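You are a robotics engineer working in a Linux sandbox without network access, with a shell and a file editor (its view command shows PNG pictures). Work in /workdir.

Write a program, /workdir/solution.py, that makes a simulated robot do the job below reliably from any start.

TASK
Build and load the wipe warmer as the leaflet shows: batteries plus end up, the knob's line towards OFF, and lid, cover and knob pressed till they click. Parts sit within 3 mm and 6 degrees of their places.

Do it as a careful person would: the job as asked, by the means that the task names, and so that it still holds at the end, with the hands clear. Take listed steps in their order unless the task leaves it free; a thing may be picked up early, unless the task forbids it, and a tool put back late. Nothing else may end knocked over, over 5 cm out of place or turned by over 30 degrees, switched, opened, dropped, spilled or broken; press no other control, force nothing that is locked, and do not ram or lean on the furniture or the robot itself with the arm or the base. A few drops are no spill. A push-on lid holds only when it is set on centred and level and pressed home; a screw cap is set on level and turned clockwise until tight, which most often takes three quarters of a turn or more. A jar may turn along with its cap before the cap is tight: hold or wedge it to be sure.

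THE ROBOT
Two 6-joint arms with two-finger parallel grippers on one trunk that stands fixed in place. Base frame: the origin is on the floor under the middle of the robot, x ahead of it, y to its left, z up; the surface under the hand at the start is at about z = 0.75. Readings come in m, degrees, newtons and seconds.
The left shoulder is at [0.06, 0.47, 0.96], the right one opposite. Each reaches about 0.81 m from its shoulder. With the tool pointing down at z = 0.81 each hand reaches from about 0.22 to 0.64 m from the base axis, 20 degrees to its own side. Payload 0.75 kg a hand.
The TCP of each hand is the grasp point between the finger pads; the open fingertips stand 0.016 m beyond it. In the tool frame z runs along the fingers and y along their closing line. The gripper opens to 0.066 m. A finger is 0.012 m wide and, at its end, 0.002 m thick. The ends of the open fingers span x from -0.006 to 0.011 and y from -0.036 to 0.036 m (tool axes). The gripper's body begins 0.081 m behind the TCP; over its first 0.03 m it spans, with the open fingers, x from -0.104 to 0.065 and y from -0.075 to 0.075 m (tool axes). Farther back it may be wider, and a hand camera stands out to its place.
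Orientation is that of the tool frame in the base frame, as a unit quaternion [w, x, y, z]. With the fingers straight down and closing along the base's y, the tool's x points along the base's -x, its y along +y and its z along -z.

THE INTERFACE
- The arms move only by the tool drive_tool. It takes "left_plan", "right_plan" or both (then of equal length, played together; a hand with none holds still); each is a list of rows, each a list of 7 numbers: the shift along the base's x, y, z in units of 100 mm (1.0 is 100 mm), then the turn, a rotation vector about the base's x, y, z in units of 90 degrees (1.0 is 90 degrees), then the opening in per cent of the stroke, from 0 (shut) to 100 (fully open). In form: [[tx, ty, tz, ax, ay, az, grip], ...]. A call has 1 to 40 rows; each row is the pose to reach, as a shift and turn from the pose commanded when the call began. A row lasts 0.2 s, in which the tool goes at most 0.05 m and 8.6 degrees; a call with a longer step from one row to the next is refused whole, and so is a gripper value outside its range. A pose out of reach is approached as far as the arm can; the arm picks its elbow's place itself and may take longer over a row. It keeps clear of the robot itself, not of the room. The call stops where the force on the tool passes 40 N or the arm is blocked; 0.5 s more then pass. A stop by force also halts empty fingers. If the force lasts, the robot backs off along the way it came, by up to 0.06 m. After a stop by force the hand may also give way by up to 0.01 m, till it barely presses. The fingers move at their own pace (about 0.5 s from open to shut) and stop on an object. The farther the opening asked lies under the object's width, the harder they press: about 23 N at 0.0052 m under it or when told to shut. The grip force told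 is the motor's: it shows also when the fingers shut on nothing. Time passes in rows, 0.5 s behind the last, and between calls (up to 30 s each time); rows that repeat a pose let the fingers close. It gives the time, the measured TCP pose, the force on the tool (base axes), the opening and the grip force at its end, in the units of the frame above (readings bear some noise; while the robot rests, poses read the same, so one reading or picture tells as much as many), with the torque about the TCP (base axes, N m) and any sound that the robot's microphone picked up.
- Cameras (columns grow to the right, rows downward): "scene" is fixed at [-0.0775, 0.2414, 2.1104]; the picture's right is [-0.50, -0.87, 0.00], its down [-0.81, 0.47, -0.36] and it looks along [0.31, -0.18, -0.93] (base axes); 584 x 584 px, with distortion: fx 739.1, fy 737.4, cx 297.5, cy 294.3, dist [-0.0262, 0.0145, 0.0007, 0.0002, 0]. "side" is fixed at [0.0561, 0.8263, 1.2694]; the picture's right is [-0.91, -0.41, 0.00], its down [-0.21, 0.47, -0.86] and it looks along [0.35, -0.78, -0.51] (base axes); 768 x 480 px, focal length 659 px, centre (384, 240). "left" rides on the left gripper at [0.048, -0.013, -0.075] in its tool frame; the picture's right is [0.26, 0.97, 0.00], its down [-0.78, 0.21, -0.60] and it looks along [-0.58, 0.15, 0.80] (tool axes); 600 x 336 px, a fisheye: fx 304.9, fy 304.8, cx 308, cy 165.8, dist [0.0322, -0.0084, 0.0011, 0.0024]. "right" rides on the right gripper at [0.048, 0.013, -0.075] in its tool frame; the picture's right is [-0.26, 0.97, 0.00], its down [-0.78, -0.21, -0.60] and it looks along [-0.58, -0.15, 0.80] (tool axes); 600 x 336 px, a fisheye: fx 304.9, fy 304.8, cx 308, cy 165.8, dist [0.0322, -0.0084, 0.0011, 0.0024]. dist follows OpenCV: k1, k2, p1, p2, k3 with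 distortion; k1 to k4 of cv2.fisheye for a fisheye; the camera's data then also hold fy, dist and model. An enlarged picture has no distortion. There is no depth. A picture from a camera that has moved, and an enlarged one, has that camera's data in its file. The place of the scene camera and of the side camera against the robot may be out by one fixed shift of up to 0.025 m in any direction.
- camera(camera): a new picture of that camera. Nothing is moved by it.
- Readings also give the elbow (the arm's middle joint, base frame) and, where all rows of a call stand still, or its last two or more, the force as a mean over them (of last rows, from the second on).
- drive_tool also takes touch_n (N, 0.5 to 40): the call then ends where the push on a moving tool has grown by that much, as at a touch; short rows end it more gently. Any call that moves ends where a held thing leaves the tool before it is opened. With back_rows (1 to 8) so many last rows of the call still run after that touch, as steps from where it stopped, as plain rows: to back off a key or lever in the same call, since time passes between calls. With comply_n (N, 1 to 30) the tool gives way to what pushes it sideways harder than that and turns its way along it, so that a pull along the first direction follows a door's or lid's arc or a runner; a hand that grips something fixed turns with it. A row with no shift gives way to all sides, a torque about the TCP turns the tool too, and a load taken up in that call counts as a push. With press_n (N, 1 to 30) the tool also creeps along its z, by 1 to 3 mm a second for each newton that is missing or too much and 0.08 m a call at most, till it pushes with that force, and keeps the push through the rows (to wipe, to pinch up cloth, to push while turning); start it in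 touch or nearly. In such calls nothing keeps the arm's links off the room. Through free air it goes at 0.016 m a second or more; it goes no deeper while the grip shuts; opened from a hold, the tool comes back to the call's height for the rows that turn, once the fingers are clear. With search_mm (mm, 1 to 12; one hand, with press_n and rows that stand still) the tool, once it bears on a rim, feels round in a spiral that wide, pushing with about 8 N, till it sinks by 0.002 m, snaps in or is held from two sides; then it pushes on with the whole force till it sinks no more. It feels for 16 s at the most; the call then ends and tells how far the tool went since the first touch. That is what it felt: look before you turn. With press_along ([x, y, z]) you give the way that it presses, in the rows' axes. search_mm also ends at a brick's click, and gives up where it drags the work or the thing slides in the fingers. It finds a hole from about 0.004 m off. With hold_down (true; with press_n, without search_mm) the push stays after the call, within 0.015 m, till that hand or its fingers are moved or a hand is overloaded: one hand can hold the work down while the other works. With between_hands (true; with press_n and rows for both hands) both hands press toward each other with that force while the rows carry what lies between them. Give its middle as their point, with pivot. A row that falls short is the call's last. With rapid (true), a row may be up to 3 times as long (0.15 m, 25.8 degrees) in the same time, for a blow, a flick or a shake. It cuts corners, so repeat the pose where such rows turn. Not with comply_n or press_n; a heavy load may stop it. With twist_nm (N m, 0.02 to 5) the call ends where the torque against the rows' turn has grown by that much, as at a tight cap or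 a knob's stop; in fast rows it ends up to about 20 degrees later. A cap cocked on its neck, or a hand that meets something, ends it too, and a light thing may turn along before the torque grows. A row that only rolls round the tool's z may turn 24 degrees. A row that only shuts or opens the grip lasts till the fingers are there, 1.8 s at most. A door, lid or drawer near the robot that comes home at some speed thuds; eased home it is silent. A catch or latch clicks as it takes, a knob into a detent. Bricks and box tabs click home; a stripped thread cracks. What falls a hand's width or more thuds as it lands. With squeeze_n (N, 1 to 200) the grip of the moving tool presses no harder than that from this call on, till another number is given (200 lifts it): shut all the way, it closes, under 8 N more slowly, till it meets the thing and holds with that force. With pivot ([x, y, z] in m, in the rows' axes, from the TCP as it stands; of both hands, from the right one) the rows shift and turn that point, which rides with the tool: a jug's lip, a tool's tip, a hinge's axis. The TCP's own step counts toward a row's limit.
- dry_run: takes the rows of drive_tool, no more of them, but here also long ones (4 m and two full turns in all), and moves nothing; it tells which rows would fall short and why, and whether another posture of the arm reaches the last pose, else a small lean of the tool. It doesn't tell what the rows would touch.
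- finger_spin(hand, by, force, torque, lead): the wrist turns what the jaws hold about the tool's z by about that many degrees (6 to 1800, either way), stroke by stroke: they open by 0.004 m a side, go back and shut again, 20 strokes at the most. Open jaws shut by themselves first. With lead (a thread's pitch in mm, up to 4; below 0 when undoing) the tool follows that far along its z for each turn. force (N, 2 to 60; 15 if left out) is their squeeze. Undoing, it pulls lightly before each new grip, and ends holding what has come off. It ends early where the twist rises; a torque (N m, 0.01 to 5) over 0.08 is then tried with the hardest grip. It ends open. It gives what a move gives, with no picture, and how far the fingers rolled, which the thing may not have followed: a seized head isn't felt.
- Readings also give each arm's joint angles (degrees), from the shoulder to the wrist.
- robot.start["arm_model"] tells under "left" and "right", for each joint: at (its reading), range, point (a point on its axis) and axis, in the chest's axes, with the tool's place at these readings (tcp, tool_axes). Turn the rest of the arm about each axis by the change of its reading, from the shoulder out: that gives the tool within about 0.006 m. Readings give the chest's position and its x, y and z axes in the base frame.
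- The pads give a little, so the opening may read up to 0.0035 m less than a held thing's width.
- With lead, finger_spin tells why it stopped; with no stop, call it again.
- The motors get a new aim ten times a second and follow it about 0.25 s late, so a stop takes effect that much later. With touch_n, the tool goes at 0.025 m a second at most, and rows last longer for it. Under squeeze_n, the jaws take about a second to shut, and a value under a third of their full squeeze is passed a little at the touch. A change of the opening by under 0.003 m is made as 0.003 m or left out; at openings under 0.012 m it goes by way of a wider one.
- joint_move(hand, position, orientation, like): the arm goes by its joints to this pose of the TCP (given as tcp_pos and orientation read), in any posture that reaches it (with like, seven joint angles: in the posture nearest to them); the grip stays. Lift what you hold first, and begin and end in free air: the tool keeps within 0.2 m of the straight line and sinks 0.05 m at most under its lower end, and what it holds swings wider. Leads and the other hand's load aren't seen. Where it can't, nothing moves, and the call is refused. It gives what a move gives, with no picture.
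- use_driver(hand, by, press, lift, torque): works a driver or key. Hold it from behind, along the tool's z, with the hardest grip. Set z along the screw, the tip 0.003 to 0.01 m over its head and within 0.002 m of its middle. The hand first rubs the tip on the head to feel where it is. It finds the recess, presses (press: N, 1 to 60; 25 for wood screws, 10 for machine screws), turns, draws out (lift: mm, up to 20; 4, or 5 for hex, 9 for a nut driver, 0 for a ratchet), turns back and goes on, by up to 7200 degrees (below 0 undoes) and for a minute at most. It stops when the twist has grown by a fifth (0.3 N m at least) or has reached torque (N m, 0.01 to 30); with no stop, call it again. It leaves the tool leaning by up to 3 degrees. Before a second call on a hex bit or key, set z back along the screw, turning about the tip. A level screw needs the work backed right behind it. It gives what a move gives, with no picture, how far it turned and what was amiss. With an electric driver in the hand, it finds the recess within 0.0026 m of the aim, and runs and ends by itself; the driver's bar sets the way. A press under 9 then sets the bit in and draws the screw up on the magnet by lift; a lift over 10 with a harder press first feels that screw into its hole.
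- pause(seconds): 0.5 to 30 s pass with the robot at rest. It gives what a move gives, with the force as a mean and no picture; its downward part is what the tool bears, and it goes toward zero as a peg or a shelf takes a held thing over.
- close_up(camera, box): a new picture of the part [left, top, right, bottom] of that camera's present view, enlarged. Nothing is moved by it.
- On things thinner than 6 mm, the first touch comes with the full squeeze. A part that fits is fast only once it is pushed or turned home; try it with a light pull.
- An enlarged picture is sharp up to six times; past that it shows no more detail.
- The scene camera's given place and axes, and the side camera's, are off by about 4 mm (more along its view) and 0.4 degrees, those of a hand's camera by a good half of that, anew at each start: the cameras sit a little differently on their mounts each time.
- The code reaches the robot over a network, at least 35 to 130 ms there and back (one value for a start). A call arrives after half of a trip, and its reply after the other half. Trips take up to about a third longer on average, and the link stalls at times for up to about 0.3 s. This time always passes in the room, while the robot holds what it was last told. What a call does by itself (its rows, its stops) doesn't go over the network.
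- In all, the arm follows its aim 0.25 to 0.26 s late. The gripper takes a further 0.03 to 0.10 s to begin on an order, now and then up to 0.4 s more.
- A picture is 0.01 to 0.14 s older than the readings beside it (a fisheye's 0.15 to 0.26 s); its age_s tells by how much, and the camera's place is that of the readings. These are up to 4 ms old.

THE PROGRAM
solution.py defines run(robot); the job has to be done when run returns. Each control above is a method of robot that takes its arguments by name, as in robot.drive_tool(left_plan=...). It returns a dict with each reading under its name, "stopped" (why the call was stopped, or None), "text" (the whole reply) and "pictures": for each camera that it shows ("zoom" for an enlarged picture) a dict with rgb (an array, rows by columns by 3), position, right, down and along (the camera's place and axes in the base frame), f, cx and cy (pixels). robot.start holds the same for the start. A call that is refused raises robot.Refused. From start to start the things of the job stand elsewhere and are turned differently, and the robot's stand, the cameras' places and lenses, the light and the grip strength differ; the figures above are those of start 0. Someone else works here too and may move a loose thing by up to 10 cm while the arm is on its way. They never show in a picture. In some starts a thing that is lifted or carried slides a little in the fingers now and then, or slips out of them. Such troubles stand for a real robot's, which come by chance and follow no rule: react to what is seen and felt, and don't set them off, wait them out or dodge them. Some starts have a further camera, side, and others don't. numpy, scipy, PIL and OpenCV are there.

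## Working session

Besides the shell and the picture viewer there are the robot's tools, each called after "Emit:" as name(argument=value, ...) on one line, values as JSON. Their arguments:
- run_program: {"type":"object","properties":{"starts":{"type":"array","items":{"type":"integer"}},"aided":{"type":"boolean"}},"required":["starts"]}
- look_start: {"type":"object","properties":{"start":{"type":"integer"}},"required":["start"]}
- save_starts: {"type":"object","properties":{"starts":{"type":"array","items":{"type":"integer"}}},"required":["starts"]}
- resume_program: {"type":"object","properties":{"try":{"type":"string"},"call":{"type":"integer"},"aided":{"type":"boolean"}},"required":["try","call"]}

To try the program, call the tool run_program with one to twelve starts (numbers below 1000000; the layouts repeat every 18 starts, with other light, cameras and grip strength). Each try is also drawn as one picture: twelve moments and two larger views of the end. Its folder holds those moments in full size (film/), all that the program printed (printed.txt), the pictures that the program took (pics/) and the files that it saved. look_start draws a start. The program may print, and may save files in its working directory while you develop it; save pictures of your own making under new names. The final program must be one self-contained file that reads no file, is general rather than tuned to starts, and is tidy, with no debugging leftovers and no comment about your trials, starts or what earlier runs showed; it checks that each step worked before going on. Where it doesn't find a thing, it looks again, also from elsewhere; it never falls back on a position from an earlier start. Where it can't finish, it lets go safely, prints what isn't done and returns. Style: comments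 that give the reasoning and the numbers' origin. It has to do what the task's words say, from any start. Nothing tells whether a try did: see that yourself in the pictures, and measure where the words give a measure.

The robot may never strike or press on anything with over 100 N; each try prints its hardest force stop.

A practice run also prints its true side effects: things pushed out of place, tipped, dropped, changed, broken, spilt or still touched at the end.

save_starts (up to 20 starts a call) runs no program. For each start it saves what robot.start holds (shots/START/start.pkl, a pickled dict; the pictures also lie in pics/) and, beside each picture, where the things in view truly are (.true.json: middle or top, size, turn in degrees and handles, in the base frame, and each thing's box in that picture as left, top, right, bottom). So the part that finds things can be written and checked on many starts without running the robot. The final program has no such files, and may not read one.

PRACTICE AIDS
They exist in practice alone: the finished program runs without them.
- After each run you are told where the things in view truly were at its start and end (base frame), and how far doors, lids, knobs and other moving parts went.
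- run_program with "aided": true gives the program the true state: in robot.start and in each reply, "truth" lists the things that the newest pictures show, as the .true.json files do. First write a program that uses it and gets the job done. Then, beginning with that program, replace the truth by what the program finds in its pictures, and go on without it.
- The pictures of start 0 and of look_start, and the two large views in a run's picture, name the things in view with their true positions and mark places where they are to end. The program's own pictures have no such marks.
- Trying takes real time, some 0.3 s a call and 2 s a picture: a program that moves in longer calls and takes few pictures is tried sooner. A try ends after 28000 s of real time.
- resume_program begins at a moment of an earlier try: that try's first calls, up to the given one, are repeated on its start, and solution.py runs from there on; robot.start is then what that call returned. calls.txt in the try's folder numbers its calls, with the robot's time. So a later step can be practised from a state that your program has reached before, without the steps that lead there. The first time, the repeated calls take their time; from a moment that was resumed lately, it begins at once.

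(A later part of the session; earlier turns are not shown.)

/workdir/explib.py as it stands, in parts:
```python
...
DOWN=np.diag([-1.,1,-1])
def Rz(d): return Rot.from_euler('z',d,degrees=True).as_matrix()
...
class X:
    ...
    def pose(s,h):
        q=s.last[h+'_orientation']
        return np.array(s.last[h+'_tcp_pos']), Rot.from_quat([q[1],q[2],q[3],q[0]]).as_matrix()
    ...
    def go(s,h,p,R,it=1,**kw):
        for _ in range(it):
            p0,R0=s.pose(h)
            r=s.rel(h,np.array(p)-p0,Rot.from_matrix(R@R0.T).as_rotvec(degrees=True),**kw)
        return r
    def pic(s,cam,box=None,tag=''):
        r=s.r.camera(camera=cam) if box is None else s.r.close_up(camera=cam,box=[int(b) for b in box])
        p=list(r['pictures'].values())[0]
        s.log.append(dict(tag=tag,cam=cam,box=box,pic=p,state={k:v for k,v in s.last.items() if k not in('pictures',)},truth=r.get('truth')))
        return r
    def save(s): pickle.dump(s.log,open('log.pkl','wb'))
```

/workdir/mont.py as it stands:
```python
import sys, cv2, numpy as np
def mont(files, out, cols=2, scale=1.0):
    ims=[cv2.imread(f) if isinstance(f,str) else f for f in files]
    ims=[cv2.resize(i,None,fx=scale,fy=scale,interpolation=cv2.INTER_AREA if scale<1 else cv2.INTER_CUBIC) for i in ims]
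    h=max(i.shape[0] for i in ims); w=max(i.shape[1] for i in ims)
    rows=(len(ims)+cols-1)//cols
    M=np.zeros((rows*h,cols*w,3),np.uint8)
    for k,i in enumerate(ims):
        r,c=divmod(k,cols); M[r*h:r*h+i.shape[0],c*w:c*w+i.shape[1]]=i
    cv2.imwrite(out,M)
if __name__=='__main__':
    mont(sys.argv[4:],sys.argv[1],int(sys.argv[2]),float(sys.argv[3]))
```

```bash
cd /workdir; ls runs/003_start0 runs/003_start0/pics; head -c 8500 runs/003_start0/printed.txt | cut -c1-600;P=runs/003_start0/pics; python3 mont.py tmp/a.png 2 1 $(ls $P/*.png | tail -4)
```

```text
runs/003_start0:
calls.txt
film
film.png
log.pkl
pics
printed.txt
solution.py

runs/003_start0/pics:
000_left.json
000_left.png
000_right.json
000_right.png
000_scene.json
000_scene.png
000_side.json
000_side.png
103_right.json
103_right.png
104_zoom.json
104_zoom.png
105_zoom.json
105_zoom.png
106_zoom.json
106_zoom.png
/workdir/runs/003_start0 2
[{'name': 'warmer housing', 'centre': [0.378, 0.006, 0.788], 'size': [0.226, 0.116, 0.076], 'yaw': 6.0, 'tilt': 0, 'foot_top_z': [0.75, 0.826]}, {'name': 'heater plate', 'centre': [0.353, 0.368, 0.767], 'size': [0.131, 0.097, 0.026], 'yaw': -93.0, 'tilt': 0, 'foot_top_z': [0.754, 0.78]}]
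t: 2.2
left_tcp_pos: [0.303, 0.3984, 1.0058]
left_orientation: [-0.001, -0.003, 1.0, -0.006]
left_wrist_force: [3.5, -0.9, 1.3]
left_wrist_torque: [0.02, -0.09, 0.03]
left_grip_width: 0.066
left_finger_force: 0.0
left_joint angles: [15.8, -19.0, 0.0, 120.0, 0.7, 78.9, 15.9]
left_elbow: [0.0201, 0.4809, 1.263]
right_tcp_pos: [0.2967, -0.192, 1.0896]
right_orientation: [-0.008, -0.002, 1.0, -0.01]
right_wrist_force: [-1.5, -0.7, -0.5]
right_wrist_torque: [0.01, -0.05, -0.02]
right_grip_width: 0.066
right_finger_force: 0.1
right_joint angles: [49.6, 2.4, 0.0, 81.5, 0.0, 97.6, 49.4]
right_elbow: [0.1069, -0.415, 1.257]
left joints allow a turn about the tool's z of: [190.0, -160.0]
chest position: [-0.0, 0.0001, 0.9599]
chest axes: [[1.0, 0.0, 0.0], [0.0, 1.0, 0.0], [0.0, 0.0, 1.0]]
dict_keys(['stopped', 'text', 't', 'left_tcp_pos', 'left_orientation', 'left_wrist_force', 'left_wrist_torque', 'left_grip_width', 'left_finger_force', 'left_joint angles', 'left_elbow', 'right_tcp_pos', 'right_orientation', 'right_wrist_force', 'right_wrist_torque', 'right_grip_width', 'right_finger_force', 'right_joint angles', 'right_elbow', "left joints allow a turn about the tool's z of", 'chest position', 'chest axes', 'truth', 'pictures']) dict_keys([])
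4.0 1.2427537441253662 [-5.8 -3.2 -4.5] [-0.46  0.23  0.  ] [-4.4, -5.2, -0.6]
5.0 0.6453721523284912 [ 1.8  1.1 -0.4] [ 0.34 -0.11  0.  ] [-2.6, -3.3, -0.7]
5.7 0.512615442276001 [ 3.   1.2 -0.3] [ 0.46 -0.46  0.11] [1.7, 3.1, 1.7]
6.5 0.9221537113189697 [ 0.4 -1.8 -1.6] [-0.34  0.34 -0.23] [1.8, 0.9, 0.3]
0 1 [0. 0. 0.] [-0.34  0.34 -0.23] [0.9, 2.0, -0.2] [47.3, 33.2, 0.0, 72.2, 0.0, 75.1, 47.4]
0 2 [-0.4 -0.4  0. ] [-0.57  0.34 -0.23] [-1.2, -1.8, -0.7] [47.3, 33.2, 0.0, 72.2, 0.0, 75.3, 47.4]
0 3 [-0.3 -0.3  1.3] [-0.57  0.34 -0.23] [-5.2, -4.6, -1.5] [47.3, 33.2, 0.0, 72.0, 0.0, 75.5, 47.4]
0 4 [0.5 0.  2.4] [-0.46  0.34 -0.23] [-4.6, -5.2, 0.1] [47.2, 33.2, 0.0, 71.8, 0.0, 75.6, 47.4]
0 5 [1.1 0.4 3.6] [-0.34  0.34 -0.34] [-4.5, -4.9, -1.2] [47.2, 33.2, 0.0, 71.5, 0.0, 75.7, 47.4]
0 6 [ 1.8 -0.4  3.6] [-0.34  0.34 -0.34] [-4.9, -5.6, -0.1] [47.1, 33.2, 0.0, 71.5, 0.0, 75.8, 47.4]
0 7 [2.7 0.3 3. ] [-0.34  0.34 -0.34] [-4.8, -5.4, 0.0] [47.0, 33.4, 0.0, 71.3, 0.0, 75.8, 47.3]
0 8 [3.7 0.2 3.5] [-0.34  0.34 -0.34] [-4.8, -6.4, -0.9] [47.0, 33.6, 0.0, 71.0, 0.0, 75.9, 47.3]
0 7 [3.7 0.2 3.5] [-0.34  0.34 -0.34] [-4.9, -4.3, 0.1] [47.0, 33.6, 0.0, 71.0, 0.0, 76.0, 47.3]
0 6 [3.7 0.2 3.5] [-0.34  0.34 -0.34] [-0.9, -0.4, 0.0] [47.0, 33.6, 0.0, 71.0, 0.0, 75.9, 47.3]
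0 5 [3.7 0.2 3.5] [-0.34  0.34 -0.34] [-1.3, -1.6, 0.3] [47.0, 33.6, 0.0, 71.0, 0.0, 75.9, 47.3]
0 4 [4.1 0.6 3.5] [-0.34  0.23 -0.34] [1.8, 2.2, 0.8] [47.0, 33.6, 0.0, 71.0, 0.0, 75.8, 47.3]
0 3 [3.9 0.7 3.1] [-0.34  0.23 -0.34] [3.2, 3.6, 0.6] [47.0, 33.6, 0.0, 71.1, 0.0, 75.7, 47.3]
0 2 [ 2.5 -1.1 -0.7] [-0.46  0.34 -0.23] [4.3, 4.6, 0.3] [47.0, 33.6, 0.0, 71.8, 0.0, 75.3, 47.3]
0 1 [ 2.3 -1.2 -1. ] [-0.46  0.34 -0.46] [3.9, 3.9, 0.3] [47.0, 33.6, 0.0, 71.9, 0.0, 75.3, 47.3]
0 0 [ 1.  -2.  -3.4] [-0.69  0.57 -0.46] [6.3, 5.5, -0.5] [47.1, 33.6, 0.0, 72.4, 0.0, 75.0, 47.4]
0 -1 [ 0.1 -1.2 -3.3] [-0.69  0.57 -0.46] [4.2, 4.0, -0.3] [47.2, 33.6, 0.0, 72.4, 0.0, 75.0, 47.6]
0 -2 [-1.4 -1.1 -4.6] [-0.8   0.69 -0.34] [5.5, 5.6, 0.0] [47.3, 33.6, 0.0, 72.6, 0.0, 74.9, 47.7]
0 -3 [-1.4 -1.1 -4.6] [-0.8   0.69 -0.34] [5.8, 6.2, -0.1] [47.3, 33.6, 0.0, 72.6, 0.0, 74.9, 47.7]
0 -4 [-2.5 -0.8 -4.2] [-0.8   0.69 -0.34] [5.3, 5.2, -1.1] [47.4, 33.4, 0.0, 72.8, 0.0, 74.9, 47.8]
0 -5 [-3.3 -0.7 -5. ] [-0.8   0.69 -0.34] [5.9, 6.8, -0.8] [47.5, 33.3, 0.0, 73.1, 0.0, 74.7, 47.9]
0 -6 [-4.1 -0.3 -4.6] [-0.8   0.57 -0.34] [4.8, 5.9, -0.2] [47.6, 33.2, 0.0, 73.2, 0.0, 74.7, 48.0]
0 -5 [-4.2 -0.2 -4.6] [-0.8   0.57 -0.34] [4.3, 4.7, -0.4] [47.6, 33.2, 0.0, 73.2, 0.0, 74.7, 48.0]
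0 -4 [-4.3 -0.4 -4.5] [-0.8   0.69 -0.34] [3.4, 2.9, -1.4] [47.6, 33.2, 0.0, 73.2, 0.0, 74.7, 48.0]
0 -3 [-4.7 -0.7 -4.3] [-1.03  0.8  -0.34] [1.2, -0.5, -1.7] [47.6, 33.2, 0.0, 73.2, 0.0, 74.9, 48.0]
0 -2 [-4.9 -1.  -4.3] [-1.03  0.92 -0.34] [-0.4, -0.3, -1.5] [47.6, 33.2, 0.0, 73.2, 0.0, 75.0, 48.0]
0 -1 [-4.8 -0.8 -4.1] [-1.03  0.8  -0.34] [-2.7, -2.6, -1.8] [47.6, 33.2, 0.0, 73.1, 0.0, 75.0, 48.0]
0 0 [-4.  -0.1 -2.2] [-0.92  0.69 -0.34] [-2.9, -2.9, -1.6] [47.6, 33.2, 0.0, 72.7, 0.0, 75.2, 48.0]
1 1 [0.4 0.4 1. ] [-0.8   0.57 -0.34] [-3.1, -3.1, -1.5] [47.6, 33.2, 0.0, 72.5, 0.0, 75.2, 48.0]
1 2 [0.9 1.2 2.6] [-0.69  0.57 -0.34] [-4.1, -4.6, -1.2] [47.6, 33.2, 0.0, 72.2, 0.0, 75.5, 48.0]
1 3 [1.5 1.8 3.5] [-0.57  0.46 -0.34] [-4.7, -5.4, -0.9] [47.6, 33.2, 0.0, 72.0, 0.0, 75.5, 48.0]
1 4 [2.1 2.2 5.4] [-0.46  0.46 -0.46] [-4.6, -4.6, -0.8] [47.6, 33.2, 0.0, 71.7, 0.0, 75.8, 48.0]
1 5 [2.6 3.1 5.8] [-0.34  0.34 -0.46] [-4.7, -5.0, -0.5] [47.6, 33.3, 0.0, 71.4, 0.0, 75.8, 48.0]
1 6 [3.1 3.6 6.2] [-0.34  0.34 -0.46] [-4.1, -4.8, -0.9] [47.6, 33.4, 0.0, 71.2, 0.0, 75.9, 48.0]
1 7 [3.3 4.3 6.5] [-0.34  0.34 -0.46] [-4.3, -6.1, -0.7] [47.6, 33.5, 0.0, 70.9, 0.0, 76.1, 48.0]
1 8 [3.3 4.4 6.5] [-0.34  0.34 -0.46] [-4.7, -4.5, 0.3] [47.7, 33.5, 0.0, 70.9, 0.0, 76.1, 48.0]
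1 7 [3.3 4.4 6.5] [-0.34  0.34 -0.46] [-3.8, -5.7, -0.4] [47.7, 33.5, 0.0, 70.9, 0.0, 76.1, 48.0]
1 6 [3.5 4.6 6.5] [-0.34  0.23 -0.46] [-2.2, -2.0, 0.6] [47.7, 33.5, 0.0, 70.9, 0.0, 76.0, 48.0]
1 5 [3.7 4.8 6.5] [-0.34  0.23 -0.46] [0.2, -0.1, 0.5] [47.7, 33.5, 0.0, 70.9, 0.0, 75.9, 48.0]
1 4 [3.8 5.  5.8] [-0.23  0.11 -0.46] [0.5, 3.5, 1.4] [47.6, 33.5, 0.0, 71.1, 0.0, 75.7, 48.0]
1 3 [3.7 4.9 5.6] [-0.23  0.11 -0.46] [3.0, 3.4, 1.1] [47.6, 33.5, 0.0, 71.1, 0.0, 75.6, 48.0]
1 2 [3.4 4.3 4.4] [-0.34  0.23 -0.46] [2.9, 2.4, -0.3] [47.6, 33.5, 0.0, 71.3, 0.0, 75.6, 48.0]
1 1 [2.7 3.9 3.2] [-0.34  0.34 -0.34] [2.8, 4.7, 0.4] [47.6, 33.5, 0.0, 71.6, 0.0, 75.5, 48.0]
1 0 [1.9 2.8 1.7] [-0.46  0.46 -0.34] [4.2, 5.4, 0.2] [47.6, 33.5, 0.0, 71.9, 0.0, 75.3, 48.0]
1 -1 [1.9 1.5 0. ] [-0.69  0.46 -0.34] [4.7, 6.9, -0.3] [47.6, 33.5, 0.0, 72.2, 0.0, 75.2, 47.9]
1 -2 [ 1.5  0.1 -2.1] [-0.8   0.69 -0.34] [4.5, 6.0, -0.6] [47.5, 33.5, 0.0, 72.7, 0.0, 74.9, 47.8]
1 -3 [ 1.9 -1.1 -2.8] [-0.8   0.69 -0.34] [6.2, 6.8, -0.4] [47.4, 33.5, 0.0, 72.9, 0.0, 74.8, 47.7]
1 -4 [ 2.1 -1.2 -1.8] [-0.8   0.57 -0.34] [5.0, 5.7, -0.6] [47.3, 33.3, 0.0, 72.9, 0.0, 74.8, 47.6]
1 -5 [ 2.8 -2.9 -1.4] [-0.8   0.57 -0.34] [5.1, 6.9, -0.5] [47.1, 33.2, 0.0, 73.1, 0.0, 74.8, 47.4]
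1 -6 [ 2.8 -2.9 -1.4] [-0.8   0.57 -0.34] [4.8, 6.0, -0.1] [47.1, 33.1, 0.0, 73.1, 0.0, 74.8, 47.4]
1 -5 [ 2.7 -3.1 -1.7] [-0.8   0.69 -0.34] [3.6, 5.2, -0.3] [47.1, 33.1, 0.0, 73.2, 0.0, 74.7, 47.4]
1 -4 [ 2.7 -3.1 -1.7] [-0.8   0.69 -0.34] [3.0, 2.3, -1.6] [47.1, 33.1, 0.0, 73.2, 0.0, 74.7, 47.4]
1 -3 [ 2.7 -3.1 -1.7] [-0.8   0.69 -0.34] [2.2, 2.8, -1.3] [47.1, 33.1, 0.0, 73.2, 0.0, 74.7, 47.4]
1 -2 [ 2.5 -3.3 -1.7] [-0.92  0.69 -0.34] [0.4, 0.7, -2.9] [47.1, 33.1, 0.0, 73.2, 0.0, 74.8, 47.4]
1 -1 [ 2.2 -3.8 -1.4] [-0.92  0.8  -0.46] [-1.4, -2.0, -1.5] [47.1, 33.1, 0.0, 73.2, 0.0, 74.9, 47.4]
1 0 [ 2.3 -3.6 -0.9] [-0.92  0.8  -0.46] [-2.3, -3.3, -2.4] [47.1, 33.1, 0.0, 73.1, 0.0, 75.0, 47.4]
2 1 [0.5 0.5 1.5] [-0.92  0.69 -0.46] [-3.6, -3.5, -1.6] [47.1, 33.1, 0.0, 72.8, 0.0, 75.3, 47.5]
2 2 [0.2 0.2 1.9] [-1.03  0.8  -0.46] [-2.5, -3.7, -2.3] [47.1, 33.1, 0.0, 72.7, 0.0, 75.5, 47.5]
2 3 [0.2 0.2 1.9] [-1.03  0.8  -0.46] [-1.7, -3.3, -1.1] [47.1, 33.1, 0.0, 72.7, 0.0, 75.5, 47.5]
2 4 [-0.2  0.1  2. ] [-1.03  0.92 -0.34] [-2.9, -3.4, -1.6] [47.1, 33.1, 0.0, 72.7, 0.0, 75.7, 47.5]
2 5 [0.2 0.6 3.8] [-1.03  0.92 -0.34] [-2.0, -3.0, -2.1] [47.1, 33.1, 0.0, 72.3, 0.0, 76.0, 47.5]
2 6 [-0.1  0.3  4. ] [-1.15  1.03 -0.34] [-1.2, -1.5, -2.0] [47.1, 33.1, 0.0, 72.3, 0.0, 76.1, 47.5]
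2 7 [-0.1  0.3  4. ] [-1.15  1.03 -0.34] [-1.0, -1.5, -1.9] [47.1, 33.1, 0.0, 72.3, 0.0, 76.1, 47.5]
2 8 [0.5 0.7 5.5] [-1.03  0.92 -0.34] [-2.7, -2.0, -2.1] [47.1, 33.1, 0.0, 72.0, 0.0, 76.4, 47.5]
2 7 [0.5 0.7 5.5] [-1.03  0.92 -0.34] [-1.2, -1.5, -1.2] [47.1, 33.1, 0.0, 72.0, 0.0, 76.4, 47.5]
2 6 [0.8 1.1 5.5] [-1.03  0.8  -0.34] [-0.6, -0.4, -0.6] [47.1, 33.1, 0.0, 71.9, 0.0, 76.2, 47.5]
2 5 [0.9 1.2 5.5] [-0.92  0.8  -0.46] [-0.2, -1.0, -0.2] [47.1, 33.1, 0.0, 71.9, 0.0, 76.2, 47.5]
2 4 [1.1 2.2 5.6
```

View /workdir/tmp/a.png

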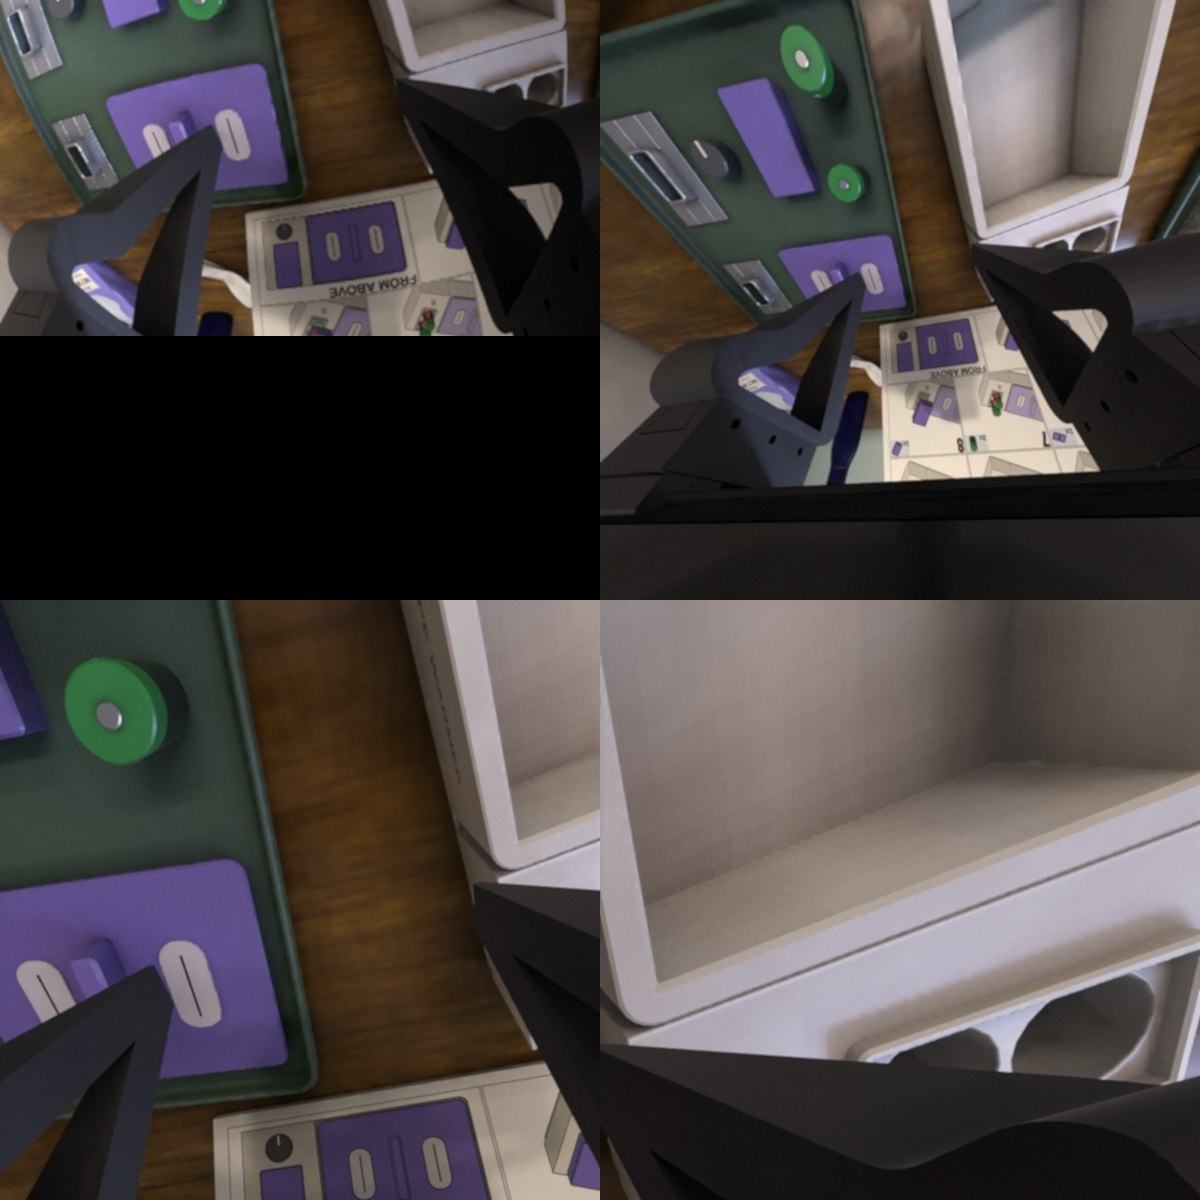

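```bash
cd /workdir; cat explib.py > solution.py; cat >> solution.py <<'EOF'
def run(robot):
    np.set_printoptions(precision=2,suppress=True,linewidth=200)
    x=X(robot)
    T=robot.start['truth']
    park={'left':[0.22,0.55,1.02],'right':[0.22,-0.55,1.02]}
    for h in park: x.go(h,park[h],DOWN)
    r=x.pic('scene',tag='scene')
    for cam in ('scene','side'):
      c=robot.start['pictures'][cam]
      for t in T:
        if 'size' not in t or 'leaf' in t['name']: continue
        if cam=='side' and 'tray' in t['name']: continue
        d=np.array(t['centre'])-c['position']; z=d@c['along']
        u=c['cx']+c['f']*(d@c['right'])/z; v=c['cy']+c['f']*(d@c['down'])/z
        s=max(45,0.58*np.linalg.norm(t['size'])*c['f']/z)
        H,W=c['rgb'].shape[:2]
        try: x.pic(cam,[max(0,u-s),max(0,v-s),min(W,u+s),min(H,v+s)],tag=t['name'])
        except Exception as e: print(e)
    for h in ('left','right'):
        for t in T:
            if 'size' not in t or 'leaf' in t['name'] or 'tray' in t['name']: continue
            hous='housing' in t['name']
            if not hous and (t['centre'][1]>0.1)!=(h=='left'): continue
            for yaw,dz in ([(0,0.1),(0,0.04),(90,0.04),(150,0.07),(-90,0.04),(-120,0.1)] if hous else [(0,0.06),(70,0.045)]):
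                p=np.array(t['centre']); p[2]=max(t['foot_top_z'][1],0.79)+dz
                if h=='right': yaw=-yaw
                p0,R0=x.pose(h)
                x.go(h,[p0[0],p0[1],max(p0[2],0.88)],R0)
                y0=np.degrees(np.arctan2(-R0[1,0],-R0[0,0]))
                if abs(y0-yaw)>170: x.go(h,[p[0],p[1],0.9],Rz((y0+yaw)/2)@DOWN)
                x.go(h,[p[0],p[1],max(p[2],0.88)],Rz(yaw)@DOWN)
                x.go(h,p,Rz(yaw)@DOWN,hold=2)
                x.pic(h,[60,0,540,160],tag=t['name'])
                x.pic(h,[200,0,400,120],tag=t['name'])
        p0,R0=x.pose(h)
        x.go(h,[p0[0],p0[1],0.98],DOWN)
        x.go(h,park[h],DOWN)
    x.save()
EOF
```

```text
(no output)
```

Emit:
run_program(starts=[0], aided=true)

```text
start 0: the program ran to its end; ended at 181 s after 205 calls; force stops 0; side effects: none; picture: runs/004_start0/film.png
truly, at the start (base frame, m): warmer housing middle [0.378, 0.006, 0.788], turned 6.0 degrees; heater plate middle [0.353, 0.368, 0.767], turned -93.0 degrees; twin tub middle [0.473, 0.359, 0.776], turned 89.0 degrees; wipe stack middle [0.345, 0.236, 0.769], turned -93.0 degrees; press plate middle [0.288, -0.33, 0.761], turned -98.0 degrees; wipe stack middle [0.485, 0.228, 0.769], turned -93.0 degrees; press plate middle [0.426, -0.35, 0.761], turned -98.0 degrees; battery middle [0.281, -0.139, 0.779], turned -98.0 degrees; battery middle [0.345, -0.148, 0.779], turned -98.0 degrees; warmer lid middle [0.448, -0.216, 0.77], turned -98.0 degrees; battery cover middle [0.301, -0.204, 0.764], turned -98.0 degrees; heat knob middle [0.292, -0.267, 0.763], turned -98.0 degrees; parts tray middle [0.42, 0.314, 0.757], turned -93.0 degrees; parts tray middle [0.37, -0.253, 0.757], turned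 -98.0 degrees; wipe warmer leaflet middle [0.658, -0.01, 0.883], turned -94.0 degrees
truly, at the end (base frame, m): warmer housing middle [0.378, 0.006, 0.788], turned 6.0 degrees; heater plate middle [0.353, 0.368, 0.767], turned -93.0 degrees; twin tub middle [0.473, 0.359, 0.776], turned 89.0 degrees; wipe stack middle [0.345, 0.236, 0.769], turned -93.0 degrees; press plate middle [0.288, -0.33, 0.761], turned -98.0 degrees; wipe stack middle [0.485, 0.228, 0.769], turned -93.0 degrees; press plate middle [0.426, -0.35, 0.761], turned -98.0 degrees; battery middle [0.281, -0.139, 0.779], turned -98.0 degrees; battery middle [0.345, -0.148, 0.779], turned -98.0 degrees; warmer lid middle [0.448, -0.216, 0.77], turned -98.0 degrees; battery cover middle [0.301, -0.204, 0.764], turned -98.0 degrees; heat knob middle [0.292, -0.267, 0.763], turned -98.0 degrees; parts tray middle [0.42, 0.314, 0.757], turned -93.0 degrees; parts tray middle [0.37, -0.253, 0.757], turned -98.0 degrees
truly, parts that move: yellow bottle lid turns from 0 (shut) to 150 (open) degrees: -0 at the start, -0 to -0 on the way, -0 at the end; navy bottle lid turns from 0 (shut) to 150 (open) degrees: -0 at the start, -0 to -0 on the way, -0 at the end
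```

```bash
cd /workdir; python3 - <<'EOF'
import pickle
from mont import mont
L=pickle.load(open('runs/004_start0/log.pkl','rb'))
print([(i,l['cam'][:2],l['tag'].split()[-1][:4]) for i,l in enumerate(L)])
g=lambda I:[L[i]['pic']['rgb'][...,::-1] for i in I]
mont(g([1,2,3,4,5,10]),'tmp/a.png',3,0.9)
I=[i for i,l in enumerate(L) if l['cam']=='left']
mont(g([I[k] for k in (0,2,4,16,18,20)]),'tmp/b.png',3,0.88)
EOF
```

```text
[(0, 'sc', 'scen'), (1, 'sc', 'hous'), (2, 'sc', 'plat'), (3, 'sc', 'tub'), (4, 'sc', 'stac'), (5, 'sc', 'plat'), (6, 'sc', 'stac'), (7, 'sc', 'plat'), (8, 'sc', 'batt'), (9, 'sc', 'batt'), (10, 'sc', 'lid'), (11, 'sc', 'cove'), (12, 'sc', 'knob'), (13, 'sc', 'tray'), (14, 'sc', 'tray'), (15, 'si', 'hous'), (16, 'si', 'plat'), (17, 'si', 'tub'), (18, 'si', 'stac'), (19, 'si', 'plat'), (20, 'si', 'stac'), (21, 'si', 'plat'), (22, 'si', 'batt'), (23, 'si', 'batt'), (24, 'si', 'lid'), (25, 'si', 'cove'), (26, 'si', 'knob'), (27, 'le', 'hous'), (28, 'le', 'hous'), (29, 'le', 'hous'), (30, 'le', 'hous'), (31, 'le', 'hous'), (32, 'le', 'hous'), (33, 'le', 'hous'), (34, 'le', 'hous'), (35, 'le', 'hous'), (36, 'le', 'hous'), (37, 'le', 'hous'), (38, 'le', 'hous'), (39, 'le', 'plat'), (40, 'le', 'plat'), (41, 'le', 'plat'), (42, 'le', 'plat'), (43, 'le', 'tub'), (44, 'le', 'tub'), (45, 'le', 'tub'), (46, 'le', 'tub'), (47, 'le', 'stac'), (48, 'le', 'stac'), (49, 'le', 'stac'), (50, 'le', 'stac'), (51, 'le', 'stac'), (52, 'le', 'stac'), (53, 'le', 'stac'), (54, 'le', 'stac'), (55, 'ri', 'hous'), (56, 'ri', 'hous'), (57, 'ri', 'hous'), (58, 'ri', 'hous'), (59, 'ri', 'hous'), (60, 'ri', 'hous'), (61, 'ri', 'hous'), (62, 'ri', 'hous'), (63, 'ri', 'hous'), (64, 'ri', 'hous'), (65, 'ri', 'hous'), (66, 'ri', 'hous'), (67, 'ri', 'plat'), (68, 'ri', 'plat'), (69, 'ri',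 'plat'), (70, 'ri', 'plat'), (71, 'ri', 'plat'), (72, 'ri', 'plat'), (73, 'ri', 'plat'), (74, 'ri', 'plat'), (75, 'ri', 'batt'), (76, 'ri', 'batt'), (77, 'ri', 'batt'), (78, 'ri', 'batt'), (79, 'ri', 'batt'), (80, 'ri', 'batt'), (81, 'ri', 'batt'), (82, 'ri', 'batt'), (83, 'ri', 'lid'), (84, 'ri', 'lid'), (85, 'ri', 'lid'), (86, 'ri', 'lid'), (87, 'ri', 'cove'), (88, 'ri', 'cove'), (89, 'ri', 'cove'), (90, 'ri', 'cove'), (91, 'ri', 'knob'), (92, 'ri', 'knob'), (93, 'ri', 'knob'), (94, 'ri', 'knob')]
```

View /workdir/tmp/a.png

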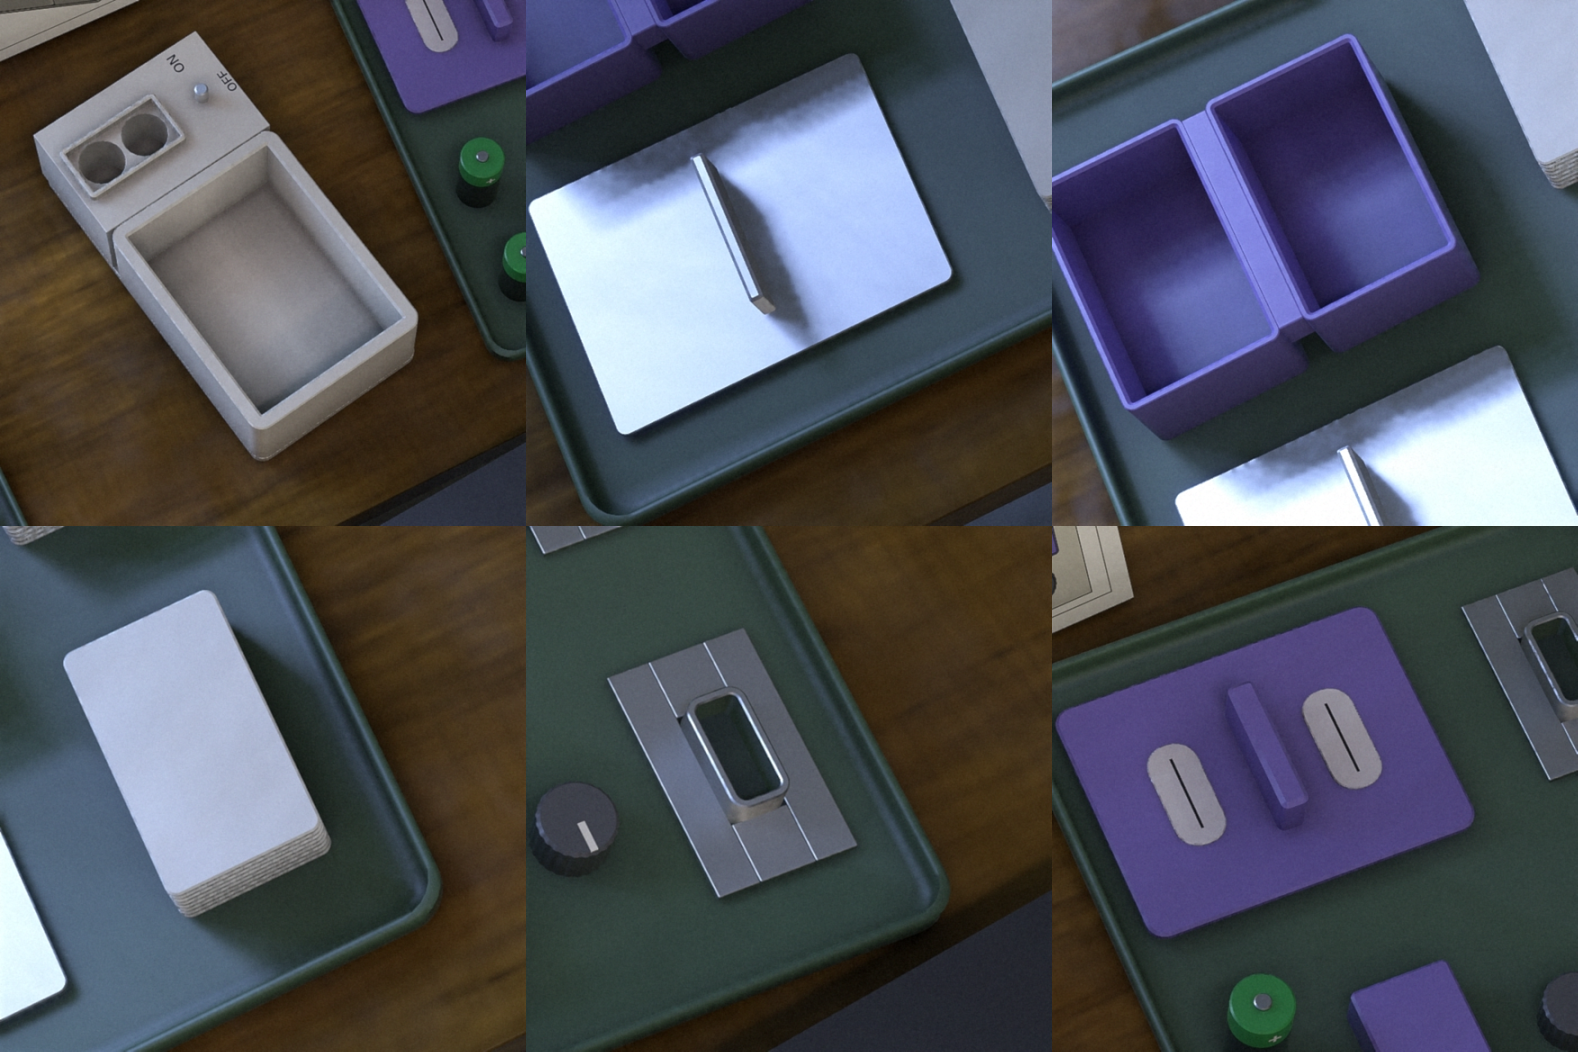

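View /workdir/tmp/b.png

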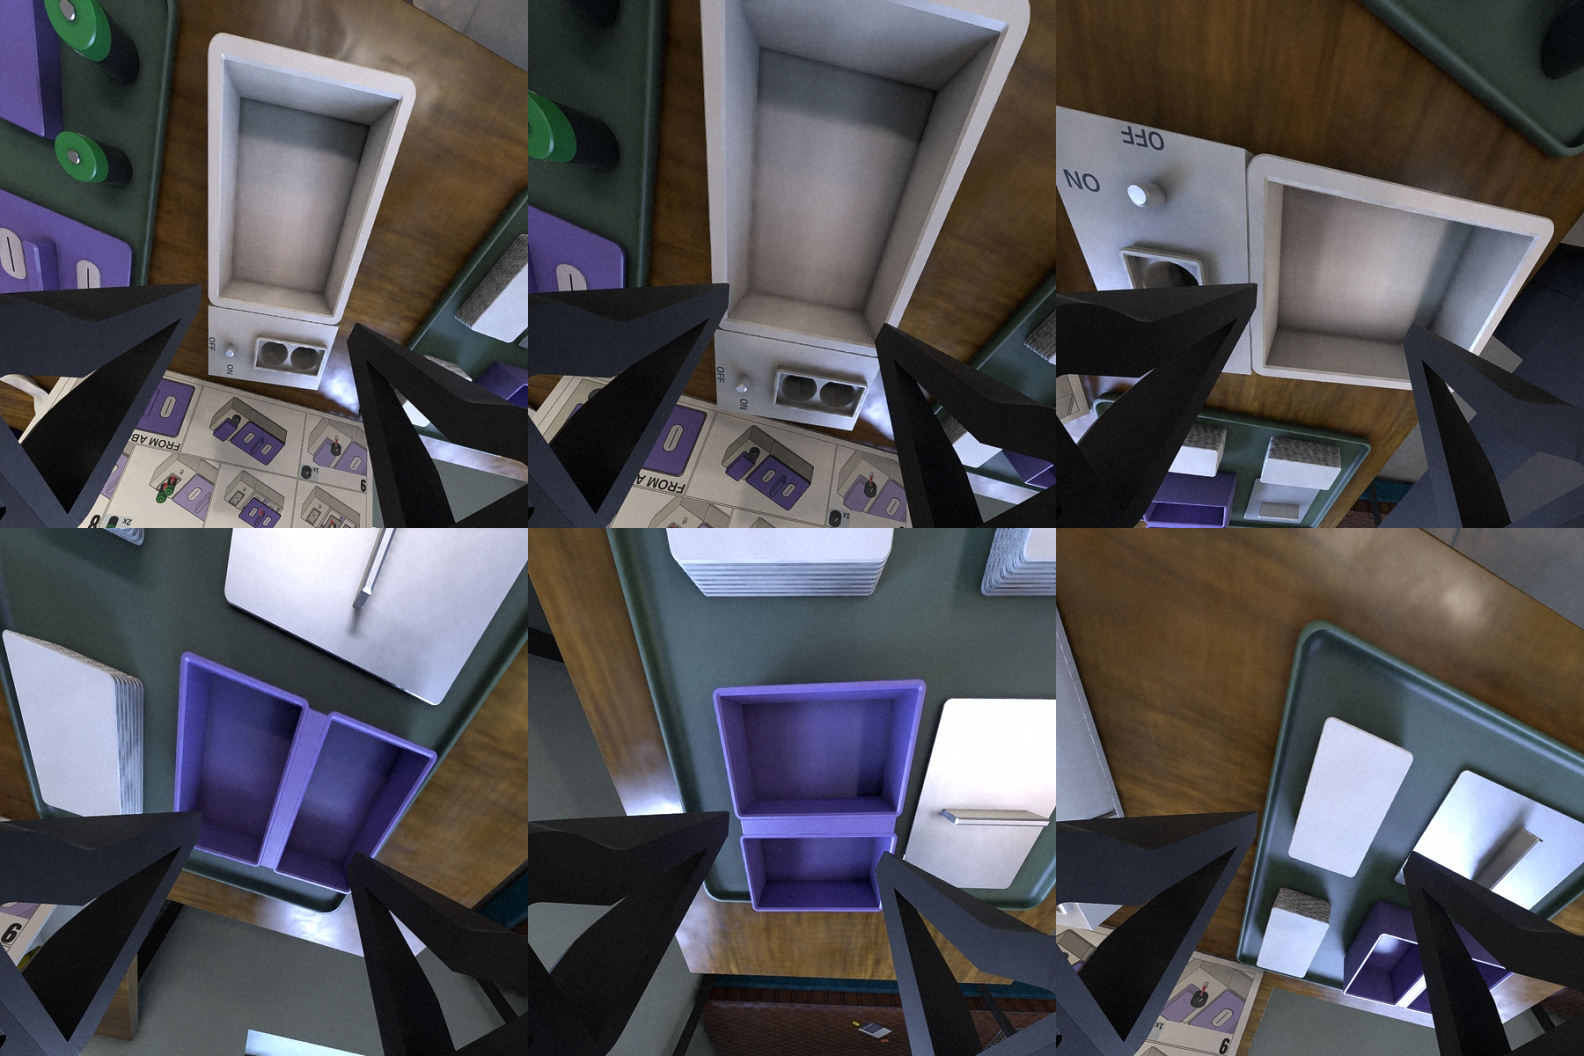

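```bash
cd /workdir; python3 - <<'EOF'
import pickle
from mont import mont
L=pickle.load(open('runs/004_start0/log.pkl','rb'))
g=lambda I:[L[i]['pic']['rgb'][...,::-1] for i in I]
mont([a[:,84:684] for a in g([17,24,25])]+g([69,89,91]),'tmp/a.png',3,0.88)
EOF
```

```text
(no output)
```

View /workdir/tmp/a.png

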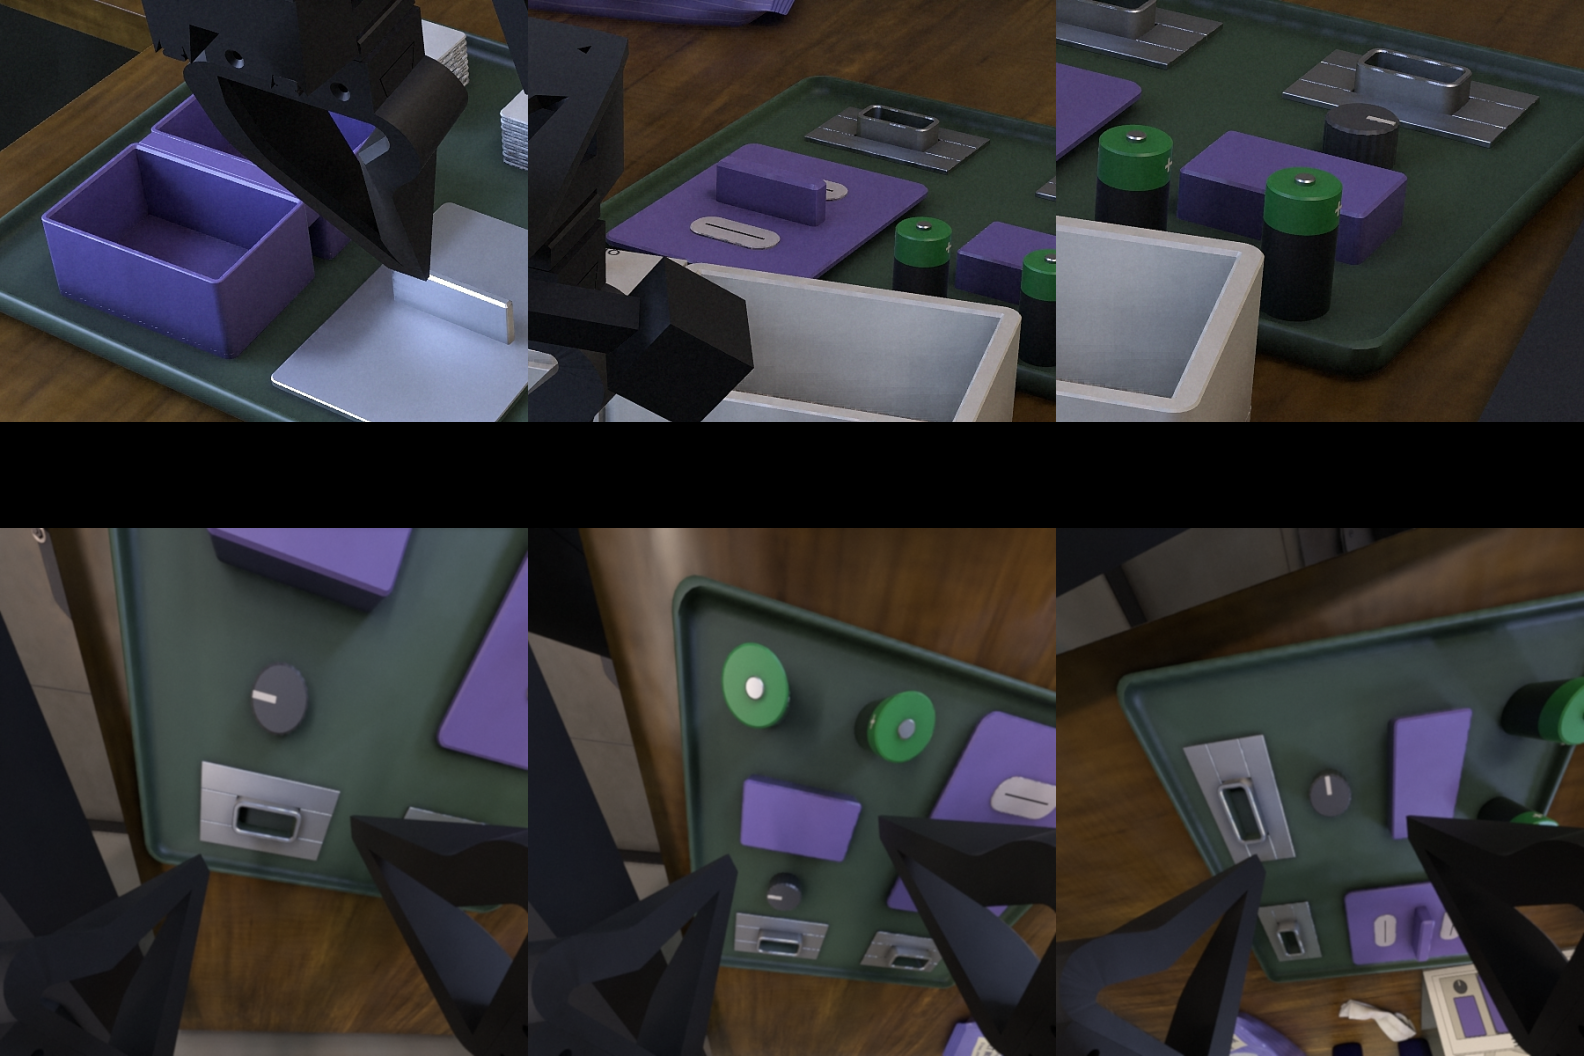

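```bash
cd /workdir; cat > tmp/rect.py <<'EOF'
import pickle, numpy as np, cv2, sys
sys.path.insert(0,'.')
from mont import mont
L=pickle.load(open('runs/004_start0/log.pkl','rb'))
T=L[0]['truth']
def rect(i,t,z,hx,hy,res,c0=(0,0)):
    c=L[i]['pic']; a=np.radians(t['yaw'])
    xs=np.arange(-hx,hx,res)+c0[0]; ys=np.arange(hy,-hy,-res)+c0[1]
    X,Y=np.meshgrid(xs,ys)
    P=np.stack([t['centre'][0]+(X*np.cos(a)-Y*np.sin(a))/1e3,t['centre'][1]+(X*np.sin(a)+Y*np.cos(a))/1e3,X*0+z],-1)-c['position']
    d=P@c['along']; u=c['cx']+c['f']*(P@c['right'])/d; v=c['cy']+c['f']*(P@c['down'])/d
    im=cv2.remap(c['rgb'][...,::-1].copy(),u.astype('f4'),v.astype('f4'),cv2.INTER_CUBIC)
    for g in range(-200,200,10):
        px=int(round((g-xs[0])/res)); py=int(round((ys[0]-g)/res))
        if 0<=px<im.shape[1]: im[::4,px]=(0,255,255); cv2.putText(im,str(g),(px-8,10),0,0.3,(0,255,255))
        if 0<=py<im.shape[0]: im[py,::4]=(0,255,255); cv2.putText(im,str(g),(0,py),0,0.3,(0,255,255))
    return im
f=lambda n,k=0:[t for t in T if n in t['name']][k]
a=rect(1,f('housing'),0.814,140,80,0.2)
b=np.hstack([rect(10,f('lid'),0.764,90,75,0.25),rect(5,f('press'),0.757,85,75,0.25)])
cv2.imwrite('tmp/a.png',np.vstack([a,b]))
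EOF
python3 tmp/rect.py
```

```text
(no output)
```

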